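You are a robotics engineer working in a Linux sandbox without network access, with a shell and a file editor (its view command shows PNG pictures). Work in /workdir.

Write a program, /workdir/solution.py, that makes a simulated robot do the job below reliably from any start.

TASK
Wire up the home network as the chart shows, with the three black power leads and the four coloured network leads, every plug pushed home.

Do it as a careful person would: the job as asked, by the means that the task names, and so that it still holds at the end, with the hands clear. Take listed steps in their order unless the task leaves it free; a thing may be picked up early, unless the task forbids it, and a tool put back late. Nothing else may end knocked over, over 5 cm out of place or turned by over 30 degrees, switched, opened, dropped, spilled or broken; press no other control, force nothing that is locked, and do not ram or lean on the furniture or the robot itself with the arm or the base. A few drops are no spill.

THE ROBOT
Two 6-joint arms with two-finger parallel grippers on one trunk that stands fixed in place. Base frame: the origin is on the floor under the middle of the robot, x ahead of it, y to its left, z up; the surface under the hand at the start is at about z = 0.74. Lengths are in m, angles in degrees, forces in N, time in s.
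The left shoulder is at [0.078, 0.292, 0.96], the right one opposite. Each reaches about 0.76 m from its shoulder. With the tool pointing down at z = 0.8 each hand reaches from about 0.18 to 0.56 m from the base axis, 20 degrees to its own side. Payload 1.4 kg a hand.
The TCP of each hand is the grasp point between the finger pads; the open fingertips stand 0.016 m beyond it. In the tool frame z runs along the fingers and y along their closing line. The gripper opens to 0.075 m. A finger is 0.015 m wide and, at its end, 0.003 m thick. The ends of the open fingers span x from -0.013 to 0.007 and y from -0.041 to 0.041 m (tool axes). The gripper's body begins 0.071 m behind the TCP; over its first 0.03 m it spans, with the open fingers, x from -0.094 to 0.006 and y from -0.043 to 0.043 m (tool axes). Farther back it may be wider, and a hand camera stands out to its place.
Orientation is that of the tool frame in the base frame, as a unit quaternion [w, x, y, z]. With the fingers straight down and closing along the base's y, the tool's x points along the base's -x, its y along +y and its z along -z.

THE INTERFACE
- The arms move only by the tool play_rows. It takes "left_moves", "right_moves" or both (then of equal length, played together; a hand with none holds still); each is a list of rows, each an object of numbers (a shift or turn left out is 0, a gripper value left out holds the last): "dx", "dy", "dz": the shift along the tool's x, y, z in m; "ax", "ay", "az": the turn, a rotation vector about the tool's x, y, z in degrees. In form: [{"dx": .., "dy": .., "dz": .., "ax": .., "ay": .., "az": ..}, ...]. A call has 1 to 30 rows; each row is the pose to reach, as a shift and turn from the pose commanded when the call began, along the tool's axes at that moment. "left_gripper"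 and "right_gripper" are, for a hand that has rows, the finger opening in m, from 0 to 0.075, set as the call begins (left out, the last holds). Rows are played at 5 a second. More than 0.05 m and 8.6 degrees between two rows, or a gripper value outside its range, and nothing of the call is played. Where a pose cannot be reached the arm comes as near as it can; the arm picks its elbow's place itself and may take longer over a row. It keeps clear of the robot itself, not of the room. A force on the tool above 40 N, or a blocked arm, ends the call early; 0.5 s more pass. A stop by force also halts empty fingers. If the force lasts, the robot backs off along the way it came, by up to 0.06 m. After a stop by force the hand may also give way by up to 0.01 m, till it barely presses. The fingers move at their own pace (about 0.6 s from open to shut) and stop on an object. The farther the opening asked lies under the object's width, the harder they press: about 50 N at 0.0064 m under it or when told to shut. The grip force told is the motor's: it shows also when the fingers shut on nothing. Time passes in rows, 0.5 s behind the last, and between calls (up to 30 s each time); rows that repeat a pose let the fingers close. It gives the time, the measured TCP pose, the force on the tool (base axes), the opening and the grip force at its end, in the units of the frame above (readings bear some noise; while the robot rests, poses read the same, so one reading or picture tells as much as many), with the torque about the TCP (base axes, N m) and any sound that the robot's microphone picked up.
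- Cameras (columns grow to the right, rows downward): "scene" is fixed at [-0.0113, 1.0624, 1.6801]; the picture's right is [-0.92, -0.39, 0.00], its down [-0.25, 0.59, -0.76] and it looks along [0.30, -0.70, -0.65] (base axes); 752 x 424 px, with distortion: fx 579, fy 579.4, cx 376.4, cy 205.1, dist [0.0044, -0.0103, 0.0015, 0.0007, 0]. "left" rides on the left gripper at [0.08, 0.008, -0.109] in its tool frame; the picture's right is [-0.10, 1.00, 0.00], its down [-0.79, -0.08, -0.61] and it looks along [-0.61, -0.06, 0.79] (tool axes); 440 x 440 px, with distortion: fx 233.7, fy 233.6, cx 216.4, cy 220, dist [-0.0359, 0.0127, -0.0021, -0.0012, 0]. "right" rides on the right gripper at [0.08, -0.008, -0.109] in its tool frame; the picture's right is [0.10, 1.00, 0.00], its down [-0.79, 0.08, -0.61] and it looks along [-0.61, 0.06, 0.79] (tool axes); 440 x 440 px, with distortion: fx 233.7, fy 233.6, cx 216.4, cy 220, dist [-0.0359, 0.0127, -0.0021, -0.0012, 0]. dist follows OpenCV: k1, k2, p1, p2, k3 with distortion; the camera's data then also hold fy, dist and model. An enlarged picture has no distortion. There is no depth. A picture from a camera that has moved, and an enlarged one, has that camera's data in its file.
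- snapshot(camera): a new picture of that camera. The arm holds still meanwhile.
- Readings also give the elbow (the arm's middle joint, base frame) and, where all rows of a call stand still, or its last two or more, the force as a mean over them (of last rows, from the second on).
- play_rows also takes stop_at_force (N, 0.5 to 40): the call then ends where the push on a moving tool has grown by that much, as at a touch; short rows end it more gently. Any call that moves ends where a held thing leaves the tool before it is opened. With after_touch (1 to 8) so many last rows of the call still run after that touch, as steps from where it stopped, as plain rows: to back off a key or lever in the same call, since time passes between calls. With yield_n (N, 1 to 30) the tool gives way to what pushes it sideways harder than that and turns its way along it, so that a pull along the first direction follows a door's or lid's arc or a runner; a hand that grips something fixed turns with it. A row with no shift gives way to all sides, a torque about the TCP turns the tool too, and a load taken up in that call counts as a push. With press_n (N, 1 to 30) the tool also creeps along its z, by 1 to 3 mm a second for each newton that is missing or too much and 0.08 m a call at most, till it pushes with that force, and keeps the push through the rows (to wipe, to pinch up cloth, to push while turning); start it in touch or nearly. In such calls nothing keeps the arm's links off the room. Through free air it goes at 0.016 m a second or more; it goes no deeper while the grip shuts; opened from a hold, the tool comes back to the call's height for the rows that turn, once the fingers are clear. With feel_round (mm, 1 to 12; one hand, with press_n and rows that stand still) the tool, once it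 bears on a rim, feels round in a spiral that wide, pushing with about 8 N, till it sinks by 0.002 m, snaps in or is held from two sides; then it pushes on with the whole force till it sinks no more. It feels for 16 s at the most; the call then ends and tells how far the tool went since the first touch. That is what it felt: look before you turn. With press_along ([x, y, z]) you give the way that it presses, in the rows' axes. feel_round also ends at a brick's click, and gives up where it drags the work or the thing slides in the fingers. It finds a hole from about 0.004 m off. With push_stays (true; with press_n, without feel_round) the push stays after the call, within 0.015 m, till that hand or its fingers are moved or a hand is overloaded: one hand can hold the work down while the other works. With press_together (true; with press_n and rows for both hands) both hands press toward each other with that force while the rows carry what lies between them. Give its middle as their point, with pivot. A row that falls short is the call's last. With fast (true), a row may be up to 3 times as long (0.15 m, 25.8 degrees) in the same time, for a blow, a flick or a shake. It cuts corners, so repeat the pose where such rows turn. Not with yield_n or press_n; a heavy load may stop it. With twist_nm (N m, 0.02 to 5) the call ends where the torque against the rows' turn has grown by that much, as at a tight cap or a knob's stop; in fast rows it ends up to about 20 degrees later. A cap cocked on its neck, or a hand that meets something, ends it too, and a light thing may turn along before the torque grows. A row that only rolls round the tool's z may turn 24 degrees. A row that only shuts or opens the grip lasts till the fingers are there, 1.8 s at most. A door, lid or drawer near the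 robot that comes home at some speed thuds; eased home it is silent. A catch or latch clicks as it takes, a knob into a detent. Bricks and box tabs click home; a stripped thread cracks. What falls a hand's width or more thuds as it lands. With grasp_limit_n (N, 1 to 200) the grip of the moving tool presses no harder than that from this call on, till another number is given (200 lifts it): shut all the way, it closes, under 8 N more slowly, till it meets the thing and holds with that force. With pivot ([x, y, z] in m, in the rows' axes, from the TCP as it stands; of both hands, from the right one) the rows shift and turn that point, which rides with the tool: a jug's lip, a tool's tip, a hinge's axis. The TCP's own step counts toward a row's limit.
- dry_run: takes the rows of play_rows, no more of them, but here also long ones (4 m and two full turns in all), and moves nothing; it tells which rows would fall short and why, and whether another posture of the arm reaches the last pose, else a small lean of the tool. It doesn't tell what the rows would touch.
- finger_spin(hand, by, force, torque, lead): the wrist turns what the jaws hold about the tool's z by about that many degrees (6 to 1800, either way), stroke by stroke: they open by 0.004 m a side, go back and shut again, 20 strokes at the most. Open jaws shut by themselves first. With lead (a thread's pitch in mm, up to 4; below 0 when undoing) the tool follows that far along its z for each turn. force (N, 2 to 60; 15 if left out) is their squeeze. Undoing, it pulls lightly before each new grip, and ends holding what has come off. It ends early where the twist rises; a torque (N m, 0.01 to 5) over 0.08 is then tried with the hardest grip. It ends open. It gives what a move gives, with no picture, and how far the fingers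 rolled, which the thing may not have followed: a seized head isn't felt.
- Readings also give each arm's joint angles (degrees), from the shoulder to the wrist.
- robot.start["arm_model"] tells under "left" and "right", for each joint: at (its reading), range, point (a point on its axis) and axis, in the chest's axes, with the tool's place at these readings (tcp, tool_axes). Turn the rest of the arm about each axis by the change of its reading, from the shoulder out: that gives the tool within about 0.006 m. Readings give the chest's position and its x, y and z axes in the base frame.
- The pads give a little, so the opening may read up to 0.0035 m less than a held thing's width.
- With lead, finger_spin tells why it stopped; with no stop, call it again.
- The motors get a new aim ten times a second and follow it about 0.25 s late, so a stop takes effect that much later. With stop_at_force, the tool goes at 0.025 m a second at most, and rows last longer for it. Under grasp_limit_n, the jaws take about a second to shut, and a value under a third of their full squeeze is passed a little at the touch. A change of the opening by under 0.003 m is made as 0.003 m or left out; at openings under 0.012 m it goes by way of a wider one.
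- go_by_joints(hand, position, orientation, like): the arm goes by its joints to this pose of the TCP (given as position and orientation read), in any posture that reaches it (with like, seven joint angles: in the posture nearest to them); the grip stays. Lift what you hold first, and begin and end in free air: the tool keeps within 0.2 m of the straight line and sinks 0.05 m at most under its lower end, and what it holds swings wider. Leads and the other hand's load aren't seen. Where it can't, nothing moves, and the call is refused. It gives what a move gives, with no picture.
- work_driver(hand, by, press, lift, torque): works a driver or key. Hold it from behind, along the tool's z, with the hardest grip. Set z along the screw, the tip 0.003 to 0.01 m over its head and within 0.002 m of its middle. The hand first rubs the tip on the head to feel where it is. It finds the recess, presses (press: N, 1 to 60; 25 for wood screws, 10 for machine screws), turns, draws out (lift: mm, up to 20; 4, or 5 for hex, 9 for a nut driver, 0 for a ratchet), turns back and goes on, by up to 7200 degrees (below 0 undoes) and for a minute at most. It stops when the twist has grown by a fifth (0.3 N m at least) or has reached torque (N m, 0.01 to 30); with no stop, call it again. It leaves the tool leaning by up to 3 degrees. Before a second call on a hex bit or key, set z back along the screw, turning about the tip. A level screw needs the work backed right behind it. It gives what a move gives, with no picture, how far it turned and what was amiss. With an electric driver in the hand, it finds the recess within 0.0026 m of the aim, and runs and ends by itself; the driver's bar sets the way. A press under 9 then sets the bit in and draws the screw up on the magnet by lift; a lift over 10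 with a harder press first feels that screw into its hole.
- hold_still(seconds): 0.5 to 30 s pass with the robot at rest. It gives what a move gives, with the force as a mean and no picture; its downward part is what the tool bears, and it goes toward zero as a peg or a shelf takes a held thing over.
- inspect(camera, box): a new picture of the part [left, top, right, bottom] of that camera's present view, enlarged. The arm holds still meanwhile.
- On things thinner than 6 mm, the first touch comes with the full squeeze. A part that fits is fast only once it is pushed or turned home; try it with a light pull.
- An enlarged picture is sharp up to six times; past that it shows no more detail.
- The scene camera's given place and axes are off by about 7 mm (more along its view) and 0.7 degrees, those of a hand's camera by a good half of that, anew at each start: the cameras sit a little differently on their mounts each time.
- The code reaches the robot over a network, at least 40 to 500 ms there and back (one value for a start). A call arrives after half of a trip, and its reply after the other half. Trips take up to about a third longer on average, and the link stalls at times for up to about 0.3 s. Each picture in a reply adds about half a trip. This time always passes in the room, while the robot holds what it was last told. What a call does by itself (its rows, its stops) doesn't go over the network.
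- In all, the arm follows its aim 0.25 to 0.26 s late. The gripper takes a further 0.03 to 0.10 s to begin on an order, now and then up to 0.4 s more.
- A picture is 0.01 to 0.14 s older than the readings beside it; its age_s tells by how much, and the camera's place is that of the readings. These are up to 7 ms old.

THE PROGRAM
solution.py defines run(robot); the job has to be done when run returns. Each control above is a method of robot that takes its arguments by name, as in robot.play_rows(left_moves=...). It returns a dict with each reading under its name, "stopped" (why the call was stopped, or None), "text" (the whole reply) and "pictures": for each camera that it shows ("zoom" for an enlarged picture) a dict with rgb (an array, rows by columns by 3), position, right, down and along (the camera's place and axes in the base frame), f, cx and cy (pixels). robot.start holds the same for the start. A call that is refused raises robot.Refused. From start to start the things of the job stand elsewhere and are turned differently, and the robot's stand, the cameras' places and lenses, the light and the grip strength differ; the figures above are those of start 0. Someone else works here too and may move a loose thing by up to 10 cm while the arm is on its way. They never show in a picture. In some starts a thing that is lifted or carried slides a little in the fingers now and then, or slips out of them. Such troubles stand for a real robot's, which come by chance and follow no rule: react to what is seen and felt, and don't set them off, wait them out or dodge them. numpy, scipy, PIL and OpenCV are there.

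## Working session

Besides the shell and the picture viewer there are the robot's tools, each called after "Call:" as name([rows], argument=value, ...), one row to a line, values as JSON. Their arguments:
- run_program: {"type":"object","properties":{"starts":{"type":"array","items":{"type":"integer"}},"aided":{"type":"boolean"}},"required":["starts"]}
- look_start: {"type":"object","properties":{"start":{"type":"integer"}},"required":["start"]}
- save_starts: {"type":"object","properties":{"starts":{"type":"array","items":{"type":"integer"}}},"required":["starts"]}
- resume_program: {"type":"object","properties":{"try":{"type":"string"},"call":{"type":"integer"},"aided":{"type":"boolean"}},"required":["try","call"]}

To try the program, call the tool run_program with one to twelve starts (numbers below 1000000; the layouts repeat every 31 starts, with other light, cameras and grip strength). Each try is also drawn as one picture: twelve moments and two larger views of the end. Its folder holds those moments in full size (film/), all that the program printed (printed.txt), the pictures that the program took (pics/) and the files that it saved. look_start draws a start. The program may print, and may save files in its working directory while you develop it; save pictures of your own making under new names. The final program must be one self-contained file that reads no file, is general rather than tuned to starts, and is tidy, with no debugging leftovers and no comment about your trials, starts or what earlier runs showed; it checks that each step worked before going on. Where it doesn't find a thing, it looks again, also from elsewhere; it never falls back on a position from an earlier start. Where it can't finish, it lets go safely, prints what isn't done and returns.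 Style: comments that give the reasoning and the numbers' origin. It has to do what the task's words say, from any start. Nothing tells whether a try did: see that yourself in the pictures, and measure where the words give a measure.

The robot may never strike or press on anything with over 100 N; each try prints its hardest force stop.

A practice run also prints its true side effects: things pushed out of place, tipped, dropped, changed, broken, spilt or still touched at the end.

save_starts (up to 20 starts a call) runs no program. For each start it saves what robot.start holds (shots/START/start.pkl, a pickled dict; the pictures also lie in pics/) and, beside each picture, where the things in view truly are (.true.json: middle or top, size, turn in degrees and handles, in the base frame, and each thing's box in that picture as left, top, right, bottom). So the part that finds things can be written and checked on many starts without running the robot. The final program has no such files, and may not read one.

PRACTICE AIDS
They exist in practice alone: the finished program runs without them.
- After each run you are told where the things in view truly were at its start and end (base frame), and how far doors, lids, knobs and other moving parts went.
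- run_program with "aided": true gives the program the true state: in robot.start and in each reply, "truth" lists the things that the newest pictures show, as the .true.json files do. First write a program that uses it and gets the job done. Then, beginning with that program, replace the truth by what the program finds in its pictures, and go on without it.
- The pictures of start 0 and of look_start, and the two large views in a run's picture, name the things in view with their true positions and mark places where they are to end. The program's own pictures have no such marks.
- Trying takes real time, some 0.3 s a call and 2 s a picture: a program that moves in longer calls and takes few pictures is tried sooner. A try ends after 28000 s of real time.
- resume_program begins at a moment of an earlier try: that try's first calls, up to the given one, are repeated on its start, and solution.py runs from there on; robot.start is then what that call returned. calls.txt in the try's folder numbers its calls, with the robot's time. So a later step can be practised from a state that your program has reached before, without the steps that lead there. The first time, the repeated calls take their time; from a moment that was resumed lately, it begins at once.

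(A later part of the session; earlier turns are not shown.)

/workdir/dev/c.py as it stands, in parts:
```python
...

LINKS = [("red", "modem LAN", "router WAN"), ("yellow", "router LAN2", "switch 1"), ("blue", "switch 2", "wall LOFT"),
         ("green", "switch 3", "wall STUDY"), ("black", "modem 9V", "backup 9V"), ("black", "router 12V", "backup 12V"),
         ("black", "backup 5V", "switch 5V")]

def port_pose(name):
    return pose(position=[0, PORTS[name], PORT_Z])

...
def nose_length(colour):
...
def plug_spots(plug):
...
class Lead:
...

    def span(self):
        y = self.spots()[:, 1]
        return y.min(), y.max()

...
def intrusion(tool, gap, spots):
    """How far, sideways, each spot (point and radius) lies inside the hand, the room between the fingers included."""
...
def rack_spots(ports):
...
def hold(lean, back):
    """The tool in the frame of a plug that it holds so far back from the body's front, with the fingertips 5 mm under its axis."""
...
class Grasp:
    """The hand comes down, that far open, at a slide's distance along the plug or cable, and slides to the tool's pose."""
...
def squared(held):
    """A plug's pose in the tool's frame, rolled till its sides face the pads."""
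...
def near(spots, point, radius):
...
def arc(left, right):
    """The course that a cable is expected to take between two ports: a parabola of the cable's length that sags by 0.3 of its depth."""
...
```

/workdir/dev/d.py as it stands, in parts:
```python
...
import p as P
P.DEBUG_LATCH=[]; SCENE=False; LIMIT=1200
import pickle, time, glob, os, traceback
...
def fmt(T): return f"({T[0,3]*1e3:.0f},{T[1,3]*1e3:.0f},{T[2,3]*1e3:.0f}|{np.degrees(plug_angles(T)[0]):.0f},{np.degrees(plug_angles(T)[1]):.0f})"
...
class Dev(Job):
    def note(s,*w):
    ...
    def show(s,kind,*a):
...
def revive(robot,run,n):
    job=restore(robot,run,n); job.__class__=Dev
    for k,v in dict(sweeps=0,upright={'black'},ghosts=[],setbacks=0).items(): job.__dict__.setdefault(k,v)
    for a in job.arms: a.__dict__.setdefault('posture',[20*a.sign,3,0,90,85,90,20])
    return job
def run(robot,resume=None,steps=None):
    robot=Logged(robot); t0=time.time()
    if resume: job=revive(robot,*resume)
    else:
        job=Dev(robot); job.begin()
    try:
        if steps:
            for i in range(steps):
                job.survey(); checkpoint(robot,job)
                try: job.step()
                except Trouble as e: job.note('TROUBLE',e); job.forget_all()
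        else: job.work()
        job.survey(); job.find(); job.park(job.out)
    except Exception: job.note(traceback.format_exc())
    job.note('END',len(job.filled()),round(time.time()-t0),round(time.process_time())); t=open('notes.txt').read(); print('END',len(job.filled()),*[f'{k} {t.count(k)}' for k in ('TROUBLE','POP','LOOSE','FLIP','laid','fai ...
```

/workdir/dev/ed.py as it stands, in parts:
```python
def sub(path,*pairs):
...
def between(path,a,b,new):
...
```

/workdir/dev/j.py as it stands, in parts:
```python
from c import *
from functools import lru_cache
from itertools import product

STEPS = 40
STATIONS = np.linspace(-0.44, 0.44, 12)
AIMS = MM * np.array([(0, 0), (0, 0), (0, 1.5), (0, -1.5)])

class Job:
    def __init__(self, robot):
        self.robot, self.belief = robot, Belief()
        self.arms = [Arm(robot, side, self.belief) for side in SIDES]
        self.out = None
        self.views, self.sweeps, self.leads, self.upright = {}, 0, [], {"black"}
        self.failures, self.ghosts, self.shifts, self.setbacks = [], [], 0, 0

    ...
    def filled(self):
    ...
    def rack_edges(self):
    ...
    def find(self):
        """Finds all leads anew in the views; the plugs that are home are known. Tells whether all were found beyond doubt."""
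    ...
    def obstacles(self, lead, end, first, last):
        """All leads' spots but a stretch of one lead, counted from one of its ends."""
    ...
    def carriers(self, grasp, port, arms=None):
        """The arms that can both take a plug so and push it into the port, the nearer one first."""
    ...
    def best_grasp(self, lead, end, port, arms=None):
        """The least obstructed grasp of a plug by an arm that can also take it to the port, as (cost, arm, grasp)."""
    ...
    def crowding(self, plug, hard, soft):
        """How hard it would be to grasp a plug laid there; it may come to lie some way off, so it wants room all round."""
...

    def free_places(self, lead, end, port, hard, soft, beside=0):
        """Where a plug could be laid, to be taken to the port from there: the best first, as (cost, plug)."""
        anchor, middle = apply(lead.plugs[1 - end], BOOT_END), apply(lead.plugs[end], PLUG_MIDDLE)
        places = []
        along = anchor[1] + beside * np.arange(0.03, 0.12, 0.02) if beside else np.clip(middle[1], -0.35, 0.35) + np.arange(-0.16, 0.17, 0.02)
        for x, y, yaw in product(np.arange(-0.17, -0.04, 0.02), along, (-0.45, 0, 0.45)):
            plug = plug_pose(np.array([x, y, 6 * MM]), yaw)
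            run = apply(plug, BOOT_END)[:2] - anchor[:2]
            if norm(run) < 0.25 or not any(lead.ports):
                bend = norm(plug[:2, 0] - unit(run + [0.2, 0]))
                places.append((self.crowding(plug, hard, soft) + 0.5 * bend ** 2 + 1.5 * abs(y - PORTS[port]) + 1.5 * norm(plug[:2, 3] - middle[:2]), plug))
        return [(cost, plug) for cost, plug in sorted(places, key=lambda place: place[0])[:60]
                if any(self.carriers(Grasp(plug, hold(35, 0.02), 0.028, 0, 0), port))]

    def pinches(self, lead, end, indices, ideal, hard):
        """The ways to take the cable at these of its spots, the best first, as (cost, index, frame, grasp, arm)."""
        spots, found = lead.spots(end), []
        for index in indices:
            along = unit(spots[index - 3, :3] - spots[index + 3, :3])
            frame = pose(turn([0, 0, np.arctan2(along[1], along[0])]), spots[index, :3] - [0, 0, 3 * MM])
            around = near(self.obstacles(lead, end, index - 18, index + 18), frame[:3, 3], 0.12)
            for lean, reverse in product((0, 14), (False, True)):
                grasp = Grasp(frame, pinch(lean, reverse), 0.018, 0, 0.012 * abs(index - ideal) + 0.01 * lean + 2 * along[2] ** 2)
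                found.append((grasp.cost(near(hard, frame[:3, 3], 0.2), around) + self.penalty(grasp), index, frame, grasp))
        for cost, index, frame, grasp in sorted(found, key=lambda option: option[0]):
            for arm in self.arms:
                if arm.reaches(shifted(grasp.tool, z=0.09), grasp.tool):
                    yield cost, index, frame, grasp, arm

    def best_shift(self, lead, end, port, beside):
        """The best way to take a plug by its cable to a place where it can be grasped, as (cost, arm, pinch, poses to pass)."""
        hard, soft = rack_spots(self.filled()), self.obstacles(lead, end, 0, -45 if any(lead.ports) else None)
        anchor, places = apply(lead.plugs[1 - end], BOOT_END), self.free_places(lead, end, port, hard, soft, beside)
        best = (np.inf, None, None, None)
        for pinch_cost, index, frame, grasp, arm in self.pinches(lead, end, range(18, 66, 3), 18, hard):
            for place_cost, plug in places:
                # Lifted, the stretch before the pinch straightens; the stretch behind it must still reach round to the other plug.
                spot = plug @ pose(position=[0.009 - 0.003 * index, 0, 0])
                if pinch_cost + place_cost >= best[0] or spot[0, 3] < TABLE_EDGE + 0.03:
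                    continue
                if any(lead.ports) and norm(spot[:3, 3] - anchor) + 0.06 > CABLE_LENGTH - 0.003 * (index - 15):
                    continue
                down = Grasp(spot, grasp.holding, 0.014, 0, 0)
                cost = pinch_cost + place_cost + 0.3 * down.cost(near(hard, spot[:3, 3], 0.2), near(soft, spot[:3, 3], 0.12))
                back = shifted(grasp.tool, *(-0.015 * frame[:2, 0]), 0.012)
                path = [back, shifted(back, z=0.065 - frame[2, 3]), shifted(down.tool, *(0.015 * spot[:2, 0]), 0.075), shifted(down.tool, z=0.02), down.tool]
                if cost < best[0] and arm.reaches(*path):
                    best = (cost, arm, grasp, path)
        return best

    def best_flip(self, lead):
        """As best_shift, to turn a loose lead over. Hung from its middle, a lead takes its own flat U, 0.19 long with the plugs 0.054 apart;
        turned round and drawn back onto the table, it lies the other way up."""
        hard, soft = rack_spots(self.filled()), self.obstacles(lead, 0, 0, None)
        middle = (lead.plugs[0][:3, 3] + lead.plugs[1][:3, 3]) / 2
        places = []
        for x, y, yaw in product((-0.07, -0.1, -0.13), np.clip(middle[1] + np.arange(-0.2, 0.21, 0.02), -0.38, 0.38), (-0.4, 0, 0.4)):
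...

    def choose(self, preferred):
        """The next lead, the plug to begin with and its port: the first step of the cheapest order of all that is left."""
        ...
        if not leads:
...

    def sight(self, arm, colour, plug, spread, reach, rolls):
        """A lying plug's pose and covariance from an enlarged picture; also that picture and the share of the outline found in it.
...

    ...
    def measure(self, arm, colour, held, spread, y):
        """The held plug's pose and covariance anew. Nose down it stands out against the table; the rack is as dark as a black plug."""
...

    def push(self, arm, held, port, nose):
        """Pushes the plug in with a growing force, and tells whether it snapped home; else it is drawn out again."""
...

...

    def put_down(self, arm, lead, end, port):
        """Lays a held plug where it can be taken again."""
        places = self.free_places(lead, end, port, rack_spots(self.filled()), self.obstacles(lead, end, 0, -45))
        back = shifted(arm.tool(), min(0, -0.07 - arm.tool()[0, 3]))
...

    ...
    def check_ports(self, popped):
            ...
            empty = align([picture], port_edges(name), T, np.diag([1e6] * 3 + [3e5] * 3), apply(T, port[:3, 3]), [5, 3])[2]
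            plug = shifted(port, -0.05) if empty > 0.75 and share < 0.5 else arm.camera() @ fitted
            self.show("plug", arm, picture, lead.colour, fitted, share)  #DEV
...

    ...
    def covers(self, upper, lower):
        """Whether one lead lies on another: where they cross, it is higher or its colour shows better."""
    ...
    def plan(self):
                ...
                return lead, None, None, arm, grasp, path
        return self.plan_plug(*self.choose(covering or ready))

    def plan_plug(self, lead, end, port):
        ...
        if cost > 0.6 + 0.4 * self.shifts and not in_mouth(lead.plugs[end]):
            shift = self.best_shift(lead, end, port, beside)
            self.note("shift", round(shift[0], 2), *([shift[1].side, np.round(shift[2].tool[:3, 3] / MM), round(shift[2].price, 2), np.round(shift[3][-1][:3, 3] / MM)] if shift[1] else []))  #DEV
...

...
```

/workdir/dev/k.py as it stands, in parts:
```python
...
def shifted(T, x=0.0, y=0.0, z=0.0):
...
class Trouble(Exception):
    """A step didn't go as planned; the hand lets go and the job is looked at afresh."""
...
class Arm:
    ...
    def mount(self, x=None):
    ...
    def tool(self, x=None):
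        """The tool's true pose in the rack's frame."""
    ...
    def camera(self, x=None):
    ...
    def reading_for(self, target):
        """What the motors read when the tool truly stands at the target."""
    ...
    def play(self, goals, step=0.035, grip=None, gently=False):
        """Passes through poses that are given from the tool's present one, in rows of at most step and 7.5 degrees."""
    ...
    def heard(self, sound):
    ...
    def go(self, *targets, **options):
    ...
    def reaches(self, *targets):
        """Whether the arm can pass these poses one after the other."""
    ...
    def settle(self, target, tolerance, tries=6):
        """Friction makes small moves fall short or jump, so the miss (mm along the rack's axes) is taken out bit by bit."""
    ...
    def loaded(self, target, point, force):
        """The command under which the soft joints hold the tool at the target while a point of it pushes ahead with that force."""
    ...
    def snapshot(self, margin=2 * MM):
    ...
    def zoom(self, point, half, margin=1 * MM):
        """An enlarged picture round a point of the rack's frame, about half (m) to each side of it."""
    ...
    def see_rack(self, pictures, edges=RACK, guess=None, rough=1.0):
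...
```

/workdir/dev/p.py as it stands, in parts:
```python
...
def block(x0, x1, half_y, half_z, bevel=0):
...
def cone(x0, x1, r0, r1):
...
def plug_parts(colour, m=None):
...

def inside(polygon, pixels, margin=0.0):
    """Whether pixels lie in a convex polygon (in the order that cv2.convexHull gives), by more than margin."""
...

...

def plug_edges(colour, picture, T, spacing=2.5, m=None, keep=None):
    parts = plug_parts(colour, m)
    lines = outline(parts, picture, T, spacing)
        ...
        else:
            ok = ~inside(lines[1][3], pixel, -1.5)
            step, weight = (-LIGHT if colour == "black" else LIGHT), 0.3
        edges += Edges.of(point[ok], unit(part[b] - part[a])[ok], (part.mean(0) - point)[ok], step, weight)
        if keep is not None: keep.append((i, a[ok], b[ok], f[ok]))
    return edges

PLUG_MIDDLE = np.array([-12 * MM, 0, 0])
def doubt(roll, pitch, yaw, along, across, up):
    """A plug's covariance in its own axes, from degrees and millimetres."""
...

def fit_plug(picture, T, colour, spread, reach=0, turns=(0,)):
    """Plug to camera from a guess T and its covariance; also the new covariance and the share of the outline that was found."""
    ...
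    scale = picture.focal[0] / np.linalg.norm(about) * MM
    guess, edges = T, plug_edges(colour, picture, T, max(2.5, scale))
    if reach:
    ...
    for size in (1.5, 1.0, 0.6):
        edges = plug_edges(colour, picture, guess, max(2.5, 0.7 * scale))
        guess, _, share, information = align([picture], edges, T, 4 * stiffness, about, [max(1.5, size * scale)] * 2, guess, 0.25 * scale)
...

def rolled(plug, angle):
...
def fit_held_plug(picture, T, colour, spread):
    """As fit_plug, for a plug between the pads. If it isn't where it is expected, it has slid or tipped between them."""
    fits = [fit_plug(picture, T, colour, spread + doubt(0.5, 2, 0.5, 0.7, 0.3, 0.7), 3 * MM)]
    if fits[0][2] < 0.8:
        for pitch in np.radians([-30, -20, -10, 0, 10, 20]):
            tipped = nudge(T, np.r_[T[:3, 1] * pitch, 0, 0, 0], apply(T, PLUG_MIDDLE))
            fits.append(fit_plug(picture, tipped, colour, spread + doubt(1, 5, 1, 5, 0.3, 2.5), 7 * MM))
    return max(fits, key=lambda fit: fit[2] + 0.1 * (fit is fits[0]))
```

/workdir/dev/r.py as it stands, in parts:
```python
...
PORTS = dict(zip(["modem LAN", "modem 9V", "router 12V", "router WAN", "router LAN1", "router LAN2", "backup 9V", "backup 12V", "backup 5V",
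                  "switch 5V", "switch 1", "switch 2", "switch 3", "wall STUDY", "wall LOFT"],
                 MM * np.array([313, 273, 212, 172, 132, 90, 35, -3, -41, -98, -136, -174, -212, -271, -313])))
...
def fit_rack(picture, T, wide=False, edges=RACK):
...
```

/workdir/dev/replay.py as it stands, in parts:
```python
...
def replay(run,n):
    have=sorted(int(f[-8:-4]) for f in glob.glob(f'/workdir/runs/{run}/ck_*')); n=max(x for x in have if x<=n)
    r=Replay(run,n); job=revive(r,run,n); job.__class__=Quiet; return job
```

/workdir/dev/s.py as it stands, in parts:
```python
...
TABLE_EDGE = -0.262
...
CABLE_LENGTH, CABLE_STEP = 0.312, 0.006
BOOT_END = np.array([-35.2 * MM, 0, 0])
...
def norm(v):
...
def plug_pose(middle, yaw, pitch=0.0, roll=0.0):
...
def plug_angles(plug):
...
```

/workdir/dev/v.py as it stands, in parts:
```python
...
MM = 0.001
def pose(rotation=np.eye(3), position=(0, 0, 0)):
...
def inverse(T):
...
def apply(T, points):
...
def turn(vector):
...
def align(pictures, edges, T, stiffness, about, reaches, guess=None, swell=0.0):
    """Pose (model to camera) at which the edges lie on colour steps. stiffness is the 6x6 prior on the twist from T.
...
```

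```bash
cd /workdir/dev; mkdir -p ../bak030; cp v.py r.py p.py k.py s.py c.py j.py d.py ../bak030/; cat ed.py; cat > /tmp/e.py <<'E'
from ed import *
# --- plug outline: the clear nose of a network plug is left out in the hand
sub('p.py','def plug_edges(colour, picture, T, spacing=2.5, m=None, keep=None):\n    parts = plug_parts(colour, m)','def plug_edges(colour, picture, T, spacing=2.5, nose=True):\n    parts = plug_parts(colour)')
sub('p.py','            ok = ~inside(lines[1][3], pixel, -1.5)\n','            ok = ~inside(lines[1][3], pixel, -1.5) & nose\n')
sub('p.py','        if keep is not None: keep.append((i, a[ok], b[ok], f[ok]))\n','')
between('p.py','NET0 =','def inside(','''def plug_parts(colour):
    """Boot, body and nose."""
    if colour == "black":
        return [cone(-35.2, -23.5, 3.05, 4.6), block(-23.5, 0, 6, 6, 2.3), cone(0, 9, 2.5, 2.5)]
    return [cone(-35.2, -23.5, 3.05, 4.6), block(-23.5, 0, 7, 6, 2.3), block(0, 13, 5.5, 4)]

''')
sub('p.py','def fit_plug(picture, T, colour, spread, reach=0, turns=(0,)):','def fit_plug(picture, T, colour, spread, reach=0, turns=(0,), nose=True):',
 'plug_edges(colour, picture, T, max(2.5, scale))','plug_edges(colour, picture, T, max(2.5, scale), nose)',
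 'plug_edges(colour, picture, guess, max(2.5, 0.7 * scale))','plug_edges(colour, picture, guess, max(2.5, 0.7 * scale), nose)')
sub('p.py','''it has slid or tipped between them."""
    fits = [fit_plug(picture, T, colour, spread + doubt(0.5, 2, 0.5, 0.7, 0.3, 0.7), 3 * MM)]''','''it has slid or tipped between them.
    A network plug's nose is left out: from behind it is as grey as the table."""
    nose = colour == "black"
    fits = [fit_plug(picture, T, colour, spread + doubt(0.5, 2, 0.5, 0.7, 0.3, 0.7), 3 * MM, nose=nose)]''',
 'spread + doubt(1, 5, 1, 5, 0.3, 2.5), 7 * MM))','spread + doubt(1, 5, 1, 5, 0.3, 2.5), 7 * MM, nose=nose))','fit[2] + 0.1 * (fit is fits[0])','fit[2] + 0.15 * (fit is fits[0])')

between('c.py','LINKS = [','def port_pose','''LINKS = [("blue", "switch 2", "wall LOFT"), ("green", "switch 3", "wall STUDY"), ("black", "backup 5V", "switch 5V"),
         ("yellow", "router LAN2", "switch 1"), ("black", "router 12V", "backup 12V"), ("black", "modem 9V", "backup 9V"),
         ("red", "modem LAN", "router WAN")]

''')
sub('c.py','''    def span(self):''','''    def middle(self):
        return (self.plugs[0][:3, 3] + self.plugs[1][:3, 3]) / 2

    def span(self):''')
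open('c.py','a').write('''

def depth_in(course, points):
    """How far the deepest of some points lies inside the loop that a cable between two ports forms with the rack; negative outside."""
    loop = np.vstack([(0.02, course[0, 1]), course[:, :2], (0.02, course[-1, 1])]).astype(np.float32)
    return max(cv2.pointPolygonTest(loop, (float(x), float(y)), True) for x, y, _ in np.atleast_2d(points))

def free_yaw(x, beside):
    """The yaw that the springy cable gives a lying plug so far before the rack and beside its seated partner (a linear fit, good to 0.15)."""
    return np.sign(beside) * max(0, -0.44 - 9 * x + 3.7 * abs(beside))
''')

between('j.py','    def free_places(','    def pinches(','''    def free_places(self, lead, end, port, beside=0):
        """Where a plug could be laid, to be taken to the port from there: the best first, as (cost, plug)."""
        hard, soft = rack_spots(self.filled()), self.obstacles(lead, end, 0, -45 if any(lead.ports) else None)
        anchor, middle = apply(lead.plugs[1 - end], BOOT_END), apply(lead.plugs[end], PLUG_MIDDLE)
        places = []
        along = anchor[1] + beside * np.arange(0.03, 0.12, 0.02) if beside else np.clip(middle[1], -0.35, 0.35) + np.arange(-0.16, 0.17, 0.02)
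        for x, y in product(np.arange(-0.17, -0.04, 0.02), along):
            for yaw in [0.8 * free_yaw(x + 0.012, y - anchor[1])] if any(lead.ports) else (-0.45, 0, 0.45):
                plug = plug_pose(np.array([x, y, 6 * MM]), yaw)
                if norm(apply(plug, BOOT_END) - anchor) < 0.25:
                    cost = self.crowding(plug, hard, soft) + 0.2 * yaw ** 2 + 1.5 * abs(y - PORTS[port]) + 1.5 * norm(plug[:2, 3] - middle[:2])
                    places.append((cost + 20 * max(0, 0.04 - abs(y - anchor[1])), plug, yaw))
        return [(cost, plug) for cost, plug, yaw in sorted(places, key=lambda place: place[0])[:60]
                if any(self.carriers(Grasp(plug @ pose(turn([0, 0, 0.4 * yaw])), hold(35, 0.02), 0.028, 0, 0), port))]

''')
between('j.py','    def best_shift(','    def best_flip(','''    def best_shift(self, lead, end, places):
        """The best way to take a plug by its cable to one of these places (cost, plug), as (cost, arm, pinch, poses to pass)."""
        hard, soft = rack_spots(self.filled()), self.obstacles(lead, end, 0, -45)
        anchor = apply(lead.plugs[1 - end], BOOT_END)
        roofs = [other.course for other in self.leads if all(other.ports) and self.covers(other, lead)]
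        best = (np.inf, None, None, None)
        for pinch_cost, index, frame, grasp, arm in self.pinches(lead, end, range(18, 66, 3), 18, hard):
            for place_cost, plug in places:
                # Lifted, the stretch before the pinch straightens; the stretch behind it must still reach round to the other plug.
                spot = plug @ pose(position=[0.009 - 0.003 * index, 0, 0])
                if pinch_cost + place_cost >= best[0] or spot[0, 3] < TABLE_EDGE + 0.03:
                    continue
                if any(lead.ports) and norm(spot[:3, 3] - anchor) + 0.06 > CABLE_LENGTH - 0.003 * (index - 15):
                    continue
                # A finished lead that hangs over this one can't be crossed: it would be drawn taut round the fingers.
                if any(depth_in(roof, spot[:3, 3]) * np.sign(depth_in(roof, frame[:3, 3])) < -0.005 for roof in roofs):
                    continue
                down = Grasp(spot, grasp.holding, 0.014, 0, 0)
                cost = pinch_cost + place_cost + 0.3 * down.cost(near(hard, spot[:3, 3], 0.2), near(soft, spot[:3, 3], 0.12))
                # The plug is lifted no higher than it must be, which spares its partner from being rolled.
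                on_way = near(soft, (frame[:3, 3] + spot[:3, 3]) / 2, norm(frame[:3, 3] - spot[:3, 3]) / 2 + 0.02)
                height = np.clip(on_way[:, 2].max(initial=frame[2, 3]) + 0.02, 0.025, 0.07)
                back = shifted(grasp.tool, *(-0.015 * frame[:2, 0]), 0.012)
                path = [back, shifted(back, z=max(0, height - frame[2, 3] - 0.012)), shifted(down.tool, z=height), shifted(down.tool, z=0.02), down.tool]
                if cost < best[0] and arm.reaches(*path):
                    best = (cost, arm, grasp, path)
        return best

''')
sub('j.py',"        middle = (lead.plugs[0][:3, 3] + lead.plugs[1][:3, 3]) / 2\n","        middle = lead.middle()\n")
between('j.py','    def choose(','    def sight(','''    def queue(self):
        """The links that haven't been begun, each with its lead; the black ones are shared out as they lie, from right to left."""
        loose, queue = sorted((lead for lead in self.leads if not any(lead.ports)), key=lambda lead: lead.middle()[1]), []
        for link in LINKS:
            lead = next((lead for lead in loose if lead.colour == link[0]), None)
            if lead and not set(link) & set(self.filled()):
                loose.remove(lead)
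                queue.append((link, lead))
        return queue

    def clearings(self, queue):
        """The moves (link, lead, end, place) that take loose plugs from where the leads before them will hang, the outermost first.
        A lead that is lifted from under a finished one is threaded through it, and drags at its plugs."""
        moves, room = [], -np.inf
        for k, (link, lead) in enumerate(queue):
            earlier = [other for other, _ in queue[:k]]
            sign = 1 if all(PORTS[link[1]] > PORTS[other[1]] for other in earlier) else -1
            inner, outer = sorted((0, 1), key=lambda end: sign * apply(lead.plugs[end], PLUG_MIDDLE)[1])
            spine = np.vstack([plug_spots(plug)[::7, :3] for plug in lead.plugs])
            # Places count outwards here. The fingers want 0.035 beside a plug, and a lead's plugs rest 0.054 apart.
            least = max([0.038 + max(sign * PORTS[port] for port in other[1:]) for other in earlier if depth_in(arc(*other[1:]), spine) > -0.018],
                        default=-np.inf)
            least = max(least, room)
            room = -np.inf
            for end, y, slack in ((inner, least, 0.012), (outer, least + 0.054, 0.018)):
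                middle, yaw = apply(lead.plugs[end], PLUG_MIDDLE), plug_angles(lead.plugs[end])[0]
                if sign * middle[1] > y - slack:
                    break
                place = plug_pose(np.array([np.clip(middle[0], -0.13, -0.075), sign * y, 6 * MM]), np.clip(yaw + 0.2 * sign, -0.3, 0.3))
                moves.insert(0, (link, lead, end, place))
                room = y + 0.038 if end == outer and sign > 0 else room
        return moves

    def first_end(self, link, lead):
        """The plug to begin with and its port. The second plug stays and swings round if the first goes away from it by a little;
        if the first comes closer, it is pushed up against the rack or looped."""
        hard, options = rack_spots(self.filled()), []
        for end in (0, 1):
            side, other = lead.side(end), apply(lead.plugs[1 - end], PLUG_MIDDLE)
            port = link[1] if side > 0 else link[2]
            away = side * (PORTS[port] - other[1])
            swing = (max(away - 0.074, 0) / 0.16) ** 2 + (max(0.045 - away, 0) / 0.03) ** 2
            beside = -side * np.clip(away, 0.06, 0.2)
            second = plug_pose(np.array([other[0], PORTS[port] + beside, 6 * MM]), free_yaw(other[0], beside))
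            room = min(2, self.crowding(second, hard, self.obstacles(lead, end, 0, None)))
            room += sum(depth_in(done.course, second[:3, 3]) > 0 for done in self.leads if all(done.ports))
            options.append((min(swing, 4) + min(self.best_grasp(lead, end, port)[0], 2.5) + 0.5 * room, end, port))
        return min(options)[1:]

''')
between('j.py','    def push(','    def put_down(','''    def look_at_port(self, arm, port):
        """The tool's pose from pictures of the rack alone: under load the arm bends in ways that its readings don't show."""
        pictures, edges, T = [arm.snapshot(), arm.zoom(port[:3, 3], 0.075)], self.rack_edges(), inverse(arm.camera())
        guess = fit_rack(pictures[0], T, edges=edges)[0]
        fitted, _, share, _ = align(pictures, edges, T, np.diag([1e4] * 3 + [1e4] * 3), apply(T, port[:3, 3]), (3, 2.5, 2, 1.5), guess)
        self.note("  seen share", round(share, 2))  #DEV
        return inverse(arm.mount() @ fitted) if share > 0.5 else arm.tool()

    def push(self, arm, held, aim, port, nose):
        """Pushes the plug in with a growing force, and tells whether it snapped home; else it is drawn out again.
        If it stood on the port's rim, also gives how far to the side and up."""
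        def at(x):
            return shifted(aim, x) @ inverse(held)
        arm.settle(at(-nose - 0.002), (1.2, 0.6, 0.6), 8)
        arm.sounds = [sound for sound in arm.sounds if "snap" not in sound]
        command, miss = arm.reading_for(arm.tool()), None
        trail = []  #DEV
        for x, force in ((5 * MM - nose, 0), (-0.4 * nose, 4), (-MM, 8), (MM, 12), (3 * MM, 16), (5 * MM, 20), (6 * MM, 24), (7 * MM, 28), (8 * MM, 32)):
            pushing = arm.loaded(at(x), held[:3, 3], force)
            arm.play([inverse(command) @ pushing] * 3)
            command = pushing
            trail.append(np.round(((arm.tool() @ held)[:3, 3] - port[:3, 3]) / MM, 1).tolist())  #DEV
            if arm.heard("snap"):
                break
            if force == 8 and (arm.tool() @ held)[0, 3] < -3.5 * MM:
                tip = apply(self.look_at_port(arm, port) @ held, [nose, 0, 0]) - port[:3, 3]
                self.note("  tip", np.round(tip / MM, 1))  #DEV
                if tip[0] < 2.5 * MM:
                    miss = tip[1:]
                    break
        home = arm.heard("snap")
        self.note("push", "HOME" if home else "failed", force, trail[0], trail[2:3], trail[-1], arm.force)  #DEV
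        ease = ((2, 0.6), (2, 0.3), (2, 0), (2, 0)) if home else ((-2, 0.6), (-6, 0.3), (-12, 0), (-20, 0))
        arm.play([inverse(command) @ arm.loaded(at(x * MM), held[:3, 3], share * force) for x, share in ease])
        return home, miss

    def insert(self, arm, colour, held, spread, name, y):
        """A miss that is seen is taken off the next aim; after one that isn't, the plug is measured anew in the fingers."""
        port, nose, offset, miss = port_pose(name), nose_length(colour), np.zeros(2), None
        for attempt in range(6):
            aim, approach = shifted(port, 0, *offset), []
            if miss is None or attempt % 2 == 0:
                if attempt:
                    arm.go(*(shifted(aim, x) @ inverse(squared(held)) for x in (-0.03, -0.055)))
                held, spread = self.measure(arm, colour, held, spread, y)
                approach = [(-0.065, 0.03), (-0.05, 0.005)]
            square = squared(held)
            if intrusion(shifted(aim, -4 * MM) @ inverse(square), arm.gap, rack_spots([])).any() or not arm.reaches(shifted(aim, 0.01) @ inverse(square)):
                break
            arm.go(*(shifted(aim, x, 0, z) @ inverse(square) for x, z in approach + [(-nose - 0.005, 0)]))
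            arm.see_rack([arm.snapshot(), arm.zoom(port[:3, 3], 0.075)], self.rack_edges())
            home, miss = self.push(arm, square, aim, port, nose)
            if home:
                return
            offset = np.clip(offset - 0.8 * miss, -3 * MM, 3 * MM) if miss is not None else offset
        raise Trouble(f"the {colour} plug won't go into {name}")

''')
sub('j.py',"places = self.free_places(lead, end, port, rack_spots(self.filled()), self.obstacles(lead, end, 0, -45))","places = self.free_places(lead, end, port)")
sub('j.py',"if empty > 0.75 and share < 0.5 else","if empty > share + 0.2 else")
sub('j.py',"AIMS = MM * np.array([(0, 0), (0, 0), (0, 1.5), (0, -1.5)])\n","","from functools import lru_cache\n","from collections import Counter\n","STEPS = 40","STEPS = 70")
sub('j.py',"self.failures, self.ghosts, self.shifts, self.setbacks = [], [], 0, 0","self.failures, self.ghosts, self.cleared, self.shifts, self.setbacks = [], [], Counter(), 0, 0")
sub('j.py',"""        return self.plan_plug(*self.choose(covering or ready))
""","""        queue = self.queue()
        if not queue:
            raise Trouble("a lead wasn't found")
        for link, lead, end, place in [] if covering else self.clearings(queue):
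            cost, arm, grasp, path = self.best_shift(lead, end, [(0, place)])
            self.note("CLEAR", link[0], link[1], round(cost, 2), lead.plugs[end], place, *([arm.side, round(grasp.price, 2)] if arm else []))  #DEV
            if cost < 2 and self.cleared[link] < 4:
                self.cleared[link] += 1
                self.setbacks = 0
                return lead, None, None, arm, grasp, path
        link, lead = min(queue, key=lambda item: item[1] not in (covering or ready))
        return self.plan_plug(lead, *self.first_end(link, lead))
""")
sub('j.py',"shift = self.best_shift(lead, end, port, beside)","shift = self.best_shift(lead, end, self.free_places(lead, end, port, beside))")
sub('d.py',"setbacks=0).items()","setbacks=0,cleared=Counter()).items()","LIMIT=1200","LIMIT=1350","'laid','failed'","'CLEAR','laid','failed'")
E
PYTHONPATH=. python /tmp/e.py; cat brief.py; cat > t40.py <<'E'
from d import *
import sys
for s in sys.argv[1:]:
    run=f'030_start{s}'; n=min(int(f[-8:-4]) for f in glob.glob(f'/workdir/runs/{run}/ck_*'))
    job=revive(None,run,n); job.find(); t=time.time(); q=job.queue(); print('==',s)
    for link,lead,end,place in job.clearings(q):
        c=job.best_shift(lead,end,[(0,place)]); print('  ',link[1],fmt(lead.plugs[end]),fmt(place),round(c[0],2),c[1] and (c[1].side,round(c[2].price,2)))
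    print('  ',job.first_end(*q[0]),round(time.time()-t,1))
E
python t40.py 0 1 3 7 10 12
```

```text
def sub(path,*pairs):
    s=open(path).read()
    for a,b in zip(pairs[::2],pairs[1::2]):
        assert s.count(a)==1,(path,a,s.count(a))
        s=s.replace(a,b)
    open(path,'w').write(s)
def between(path,a,b,new):
    s=open(path).read(); i=s.index(a); j=s.index(b,i) if b else len(s); open(path,'w').write(s[:i]+new+s[j:])
import sys,re
# compact notes: python brief.py run [from] [to]
run=sys.argv[1]; a=int(sys.argv[2]) if len(sys.argv)>2 else 0; b=int(sys.argv[3]) if len(sys.argv)>3 else 99999
out=''
for l in open(f'/workdir/runs/{run}/notes.txt'):
    if not l.startswith('#'): out+='\n'+l.rstrip(); continue
    n=int(l.split()[0][1:]); w=l.split()[1:]
    if not a<=n<=b or not w: continue
    k=w[0]
    if k=='PLAN':
        m=re.match(r'#\d+ PLAN (\w+) (\w+ \w+) (\w+) (\S+) (\S+) other (\S+)',l); out+=f'\n{n} {m[1]} {m[2]} {m[3][0]} {m[4]} {m[5]}'+('' if ',45|' in m[6] else ' o'+m[6])
    elif k=='push': out+=' HOME' if w[1]=='HOME' else f' miss{w[2]}'
    elif k=='shift': out+=' shift '+' '.join(re.sub(r'[\[\].]','',x) if i>1 else x for i,x in enumerate(w[1:]))
    elif k=='laid': out+=' laid'
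    elif k=='shut': out+=f' g{float(w[1])*1e3:.1f}'
    elif k=='TROUBLE': out+=f' !{n} '+' '.join(w[1:])[:60]
    elif k in('FLIP','DRAG','POP','LOOSE','END','SWING','Traceback'): out+=f'\n{n} '+' '.join(w)
    elif k=='find' and w[1]=='black': out+=f'\n  (find {" ".join(w[2:])})'
print(out.replace('  ',' '))
== 0
   modem 9V (-56,237,6|-13,0) (-63,304,6|-2,-0) 0.0 ('left', np.float64(0.0))
   modem 9V (-69,184,6|-14,0) (-69,249,6|-2,-0) 0.29 ('left', np.float64(0.29))
   router 12V (-49,143,6|14,0) (-64,186,6|17,-0) 0.0 ('left', np.float64(0.0))
   router 12V (-44,90,6|19,0) (-64,132,6|17,-0) 0.18 ('left', np.float64(0.04))
   switch 3 (-97,-355,6|28,-0) (-96,-402,6|16,-0) 0.03 ('right', np.float64(0.03))
   switch 3 (-125,-307,6|31,0) (-119,-347,6|17,-0) 0.0 ('right', np.float64(0.0))
   (1, 'switch 2') 4.0
== 1
   modem LAN (-103,349,6|28,-0) (-102,400,6|17,-0) 0.0 ('left', np.float64(0.0))
   modem LAN (-74,305,6|31,-0) (-73,346,6|17,-0) 0.34 ('left', np.float64(0.0))
   modem 9V (-83,203,6|-4,0) (-83,306,6|8,-0) 0.0 ('left', np.float64(0.0))
   modem 9V (-91,150,6|-10,-1) (-90,250,6|2,-0) 0.0 ('left', np.float64(0.0))
   router 12V (-33,123,6|-8,-0) (-63,183,6|3,-0) 0.15 ('left', np.float64(0.06))
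   router 12V (-39,70,6|-9,0) (-63,128,6|2,-0) 0.05 ('left', np.float64(0.04))
   switch 3 (-44,-376,6|13,-0) (-63,-405,6|1,-0) 0.03 ('right', np.float64(0.03))
   switch 3 (-56,-324,6|11,-1) (-63,-351,6|-0,-0) 0.01 ('right', np.float64(0.01))
   (1, 'switch 2') 5.7
== 3
   modem LAN (-120,276,6|1,0) (-118,399,6|12,-0) 0.0 ('left', np.float64(0.0))
   modem LAN (-120,222,6|1,0) (-118,345,6|12,-0) 0.0 ('left', np.float64(0.0))
   modem 9V (-43,217,6|-8,0) (-63,305,6|3,-0) 0.0 ('left', np.float64(0.0))
   modem 9V (-50,164,6|-6,-0) (-63,251,6|6,-0) 0.01 ('left', np.float64(0.0))
   router 12V (-78,119,6|12,-0) (-78,186,6|17,-0) 0.26 ('left', np.float64(0.14))
   router 12V (-60,65,6|17,0) (-64,132,6|17,-0) 0.56 ('left', np.float64(0.15))
   router LAN2 (-54,11,6|-33,-0) (-64,47,6|-17,-0) 0.15 ('left', np.float64(0.0))
   router LAN2 (-81,-34,6|-31,-0) (-80,-7,6|-17,-0) 0.0 ('right', np.float64(0.0))
   switch 3 (-94,-276,6|5,-0) (-94,-406,6|-6,-0) 0.0 ('right', np.float64(0.0))
   switch 3 (-100,-222,6|8,0) (-99,-352,6|-4,-0) 0.0 ('right', np.float64(0.0))
   (1, 'switch 2') 6.3
== 7
   modem LAN (-109,329,6|2,-0) (-110,399,6|14,-0) 0.0 ('left', np.float64(0.0))
   modem LAN (-105,275,6|4,-0) (-106,345,6|15,-0) 0.41 ('left', np.float64(0.32))
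   modem 9V (-41,268,6|6,1) (-64,308,6|17,-0) 0.01 ('left', np.float64(0.0))
   modem 9V (-39,217,7|4,1) (-63,253,6|16,-0) 0.04 ('left', np.float64(0.04))
   router 12V (-47,132,6|-38,-1) (-64,178,6|-17,-0) 0.02 ('left', np.float64(0.02))
   router 12V (-78,90,6|-39,1) (-76,124,6|-17,-0) 0.04 ('left', np.float64(0.04))
   router LAN2 (-93,33,6|18,-0) (-93,55,6|17,-0) 0.03 ('left', np.float64(0.03))
   router LAN2 (-74,-17,6|21,-0) (-74,1,6|17,-0) 0.0 ('left', np.float64(0.0))
   switch 3 (-65,-367,6|30,-0) (-64,-401,6|17,-0) 0.01 ('right', np.float64(0.01))
   switch 3 (-93,-321,6|31,0) (-92,-347,6|17,-0) 0.07 ('right', np.float64(0.07))
   (0, 'wall LOFT') 6.3
== 10
   modem LAN (-102,320,6|7,-0) (-103,400,6|17,-0) 0.0 ('left', np.float64(0.0))
   modem LAN (-98,264,6|8,0) (-98,346,6|17,-0) 0.41 ('left', np.float64(0.18))
   modem 9V (-46,223,6|-21,0) (-63,302,6|-9,-0) 0.26 ('left', np.float64(0.0))
   modem 9V (-64,172,6|-20,0) (-63,248,6|-9,-0) 0.33 ('left', np.float64(0.33))
   router 12V (-38,100,7|1,2) (-63,184,6|12,-0) 0.04 ('left', np.float64(0.04))
   router 12V (-44,46,6|5,0) (-64,131,6|17,-0) 0.16 ('left', np.float64(0.0))
   switch 3 (-142,-330,6|21,-0) (-118,-403,6|10,-0) 0.0 ('right', np.float64(0.0))
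   switch 3 (-163,-279,6|23,-0) (-118,-349,6|11,-0) 0.0 ('right', np.float64(0.0))
   (0, 'switch 2') 5.0
== 12
   modem LAN (-103,341,6|-21,-1) (-102,394,6|-9,-0) 0.02 ('left', np.float64(0.02))
   modem LAN (-121,293,6|-17,-0) (-118,341,6|-5,-0) 0.0 ('left', np.float64(0.0))
   modem 9V (-92,164,6|-18,0) (-92,303,6|-6,-0) 0.32 ('left', np.float64(0.0))
   modem 9V (-101,114,6|-15,0) (-101,249,6|-4,-0) 0.25 ('left', np.float64(0.25))
   router 12V (-43,122,7|11,2) (-64,186,6|17,-0) 0.62 ('left', np.float64(0.51))
   router 12V (-32,67,6|10,0) (-64,132,6|17,-0) 0.2 ('left', np.float64(0.2))
   router LAN2 (-39,8,6|6,0) (-64,55,6|17,-0) 0.0 ('left', np.float64(0.0))
   router LAN2 (-38,-45,6|6,-0) (-64,1,6|17,-0) 0.02 ('right', np.float64(0.01))
   switch 3 (-44,-359,6|-7,1) (-64,-409,6|-17,-0) 0.04 ('right', np.float64(0.04))
   switch 3 (-36,-307,6|-8,1) (-64,-355,6|-17,-0) 0.09 ('right', np.float64(0.08))
   (1, 'wall LOFT') 5.3
```

```bash
cd /workdir; ls; wc -l dev/{v,r,p,k,s,c,j,d}.py; cat solution.py
```

```text
__pycache__
bak030
dev
mont.py
old
pics
runs
shots
solution.py
start0
tmp
   197 dev/v.py
   124 dev/r.py
   122 dev/p.py
   295 dev/k.py
   241 dev/s.py
   146 dev/c.py
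   634 dev/j.py
    62 dev/d.py
  1821 total
import sys
sys.path.insert(0,"/workdir/dev")
from d import run
```

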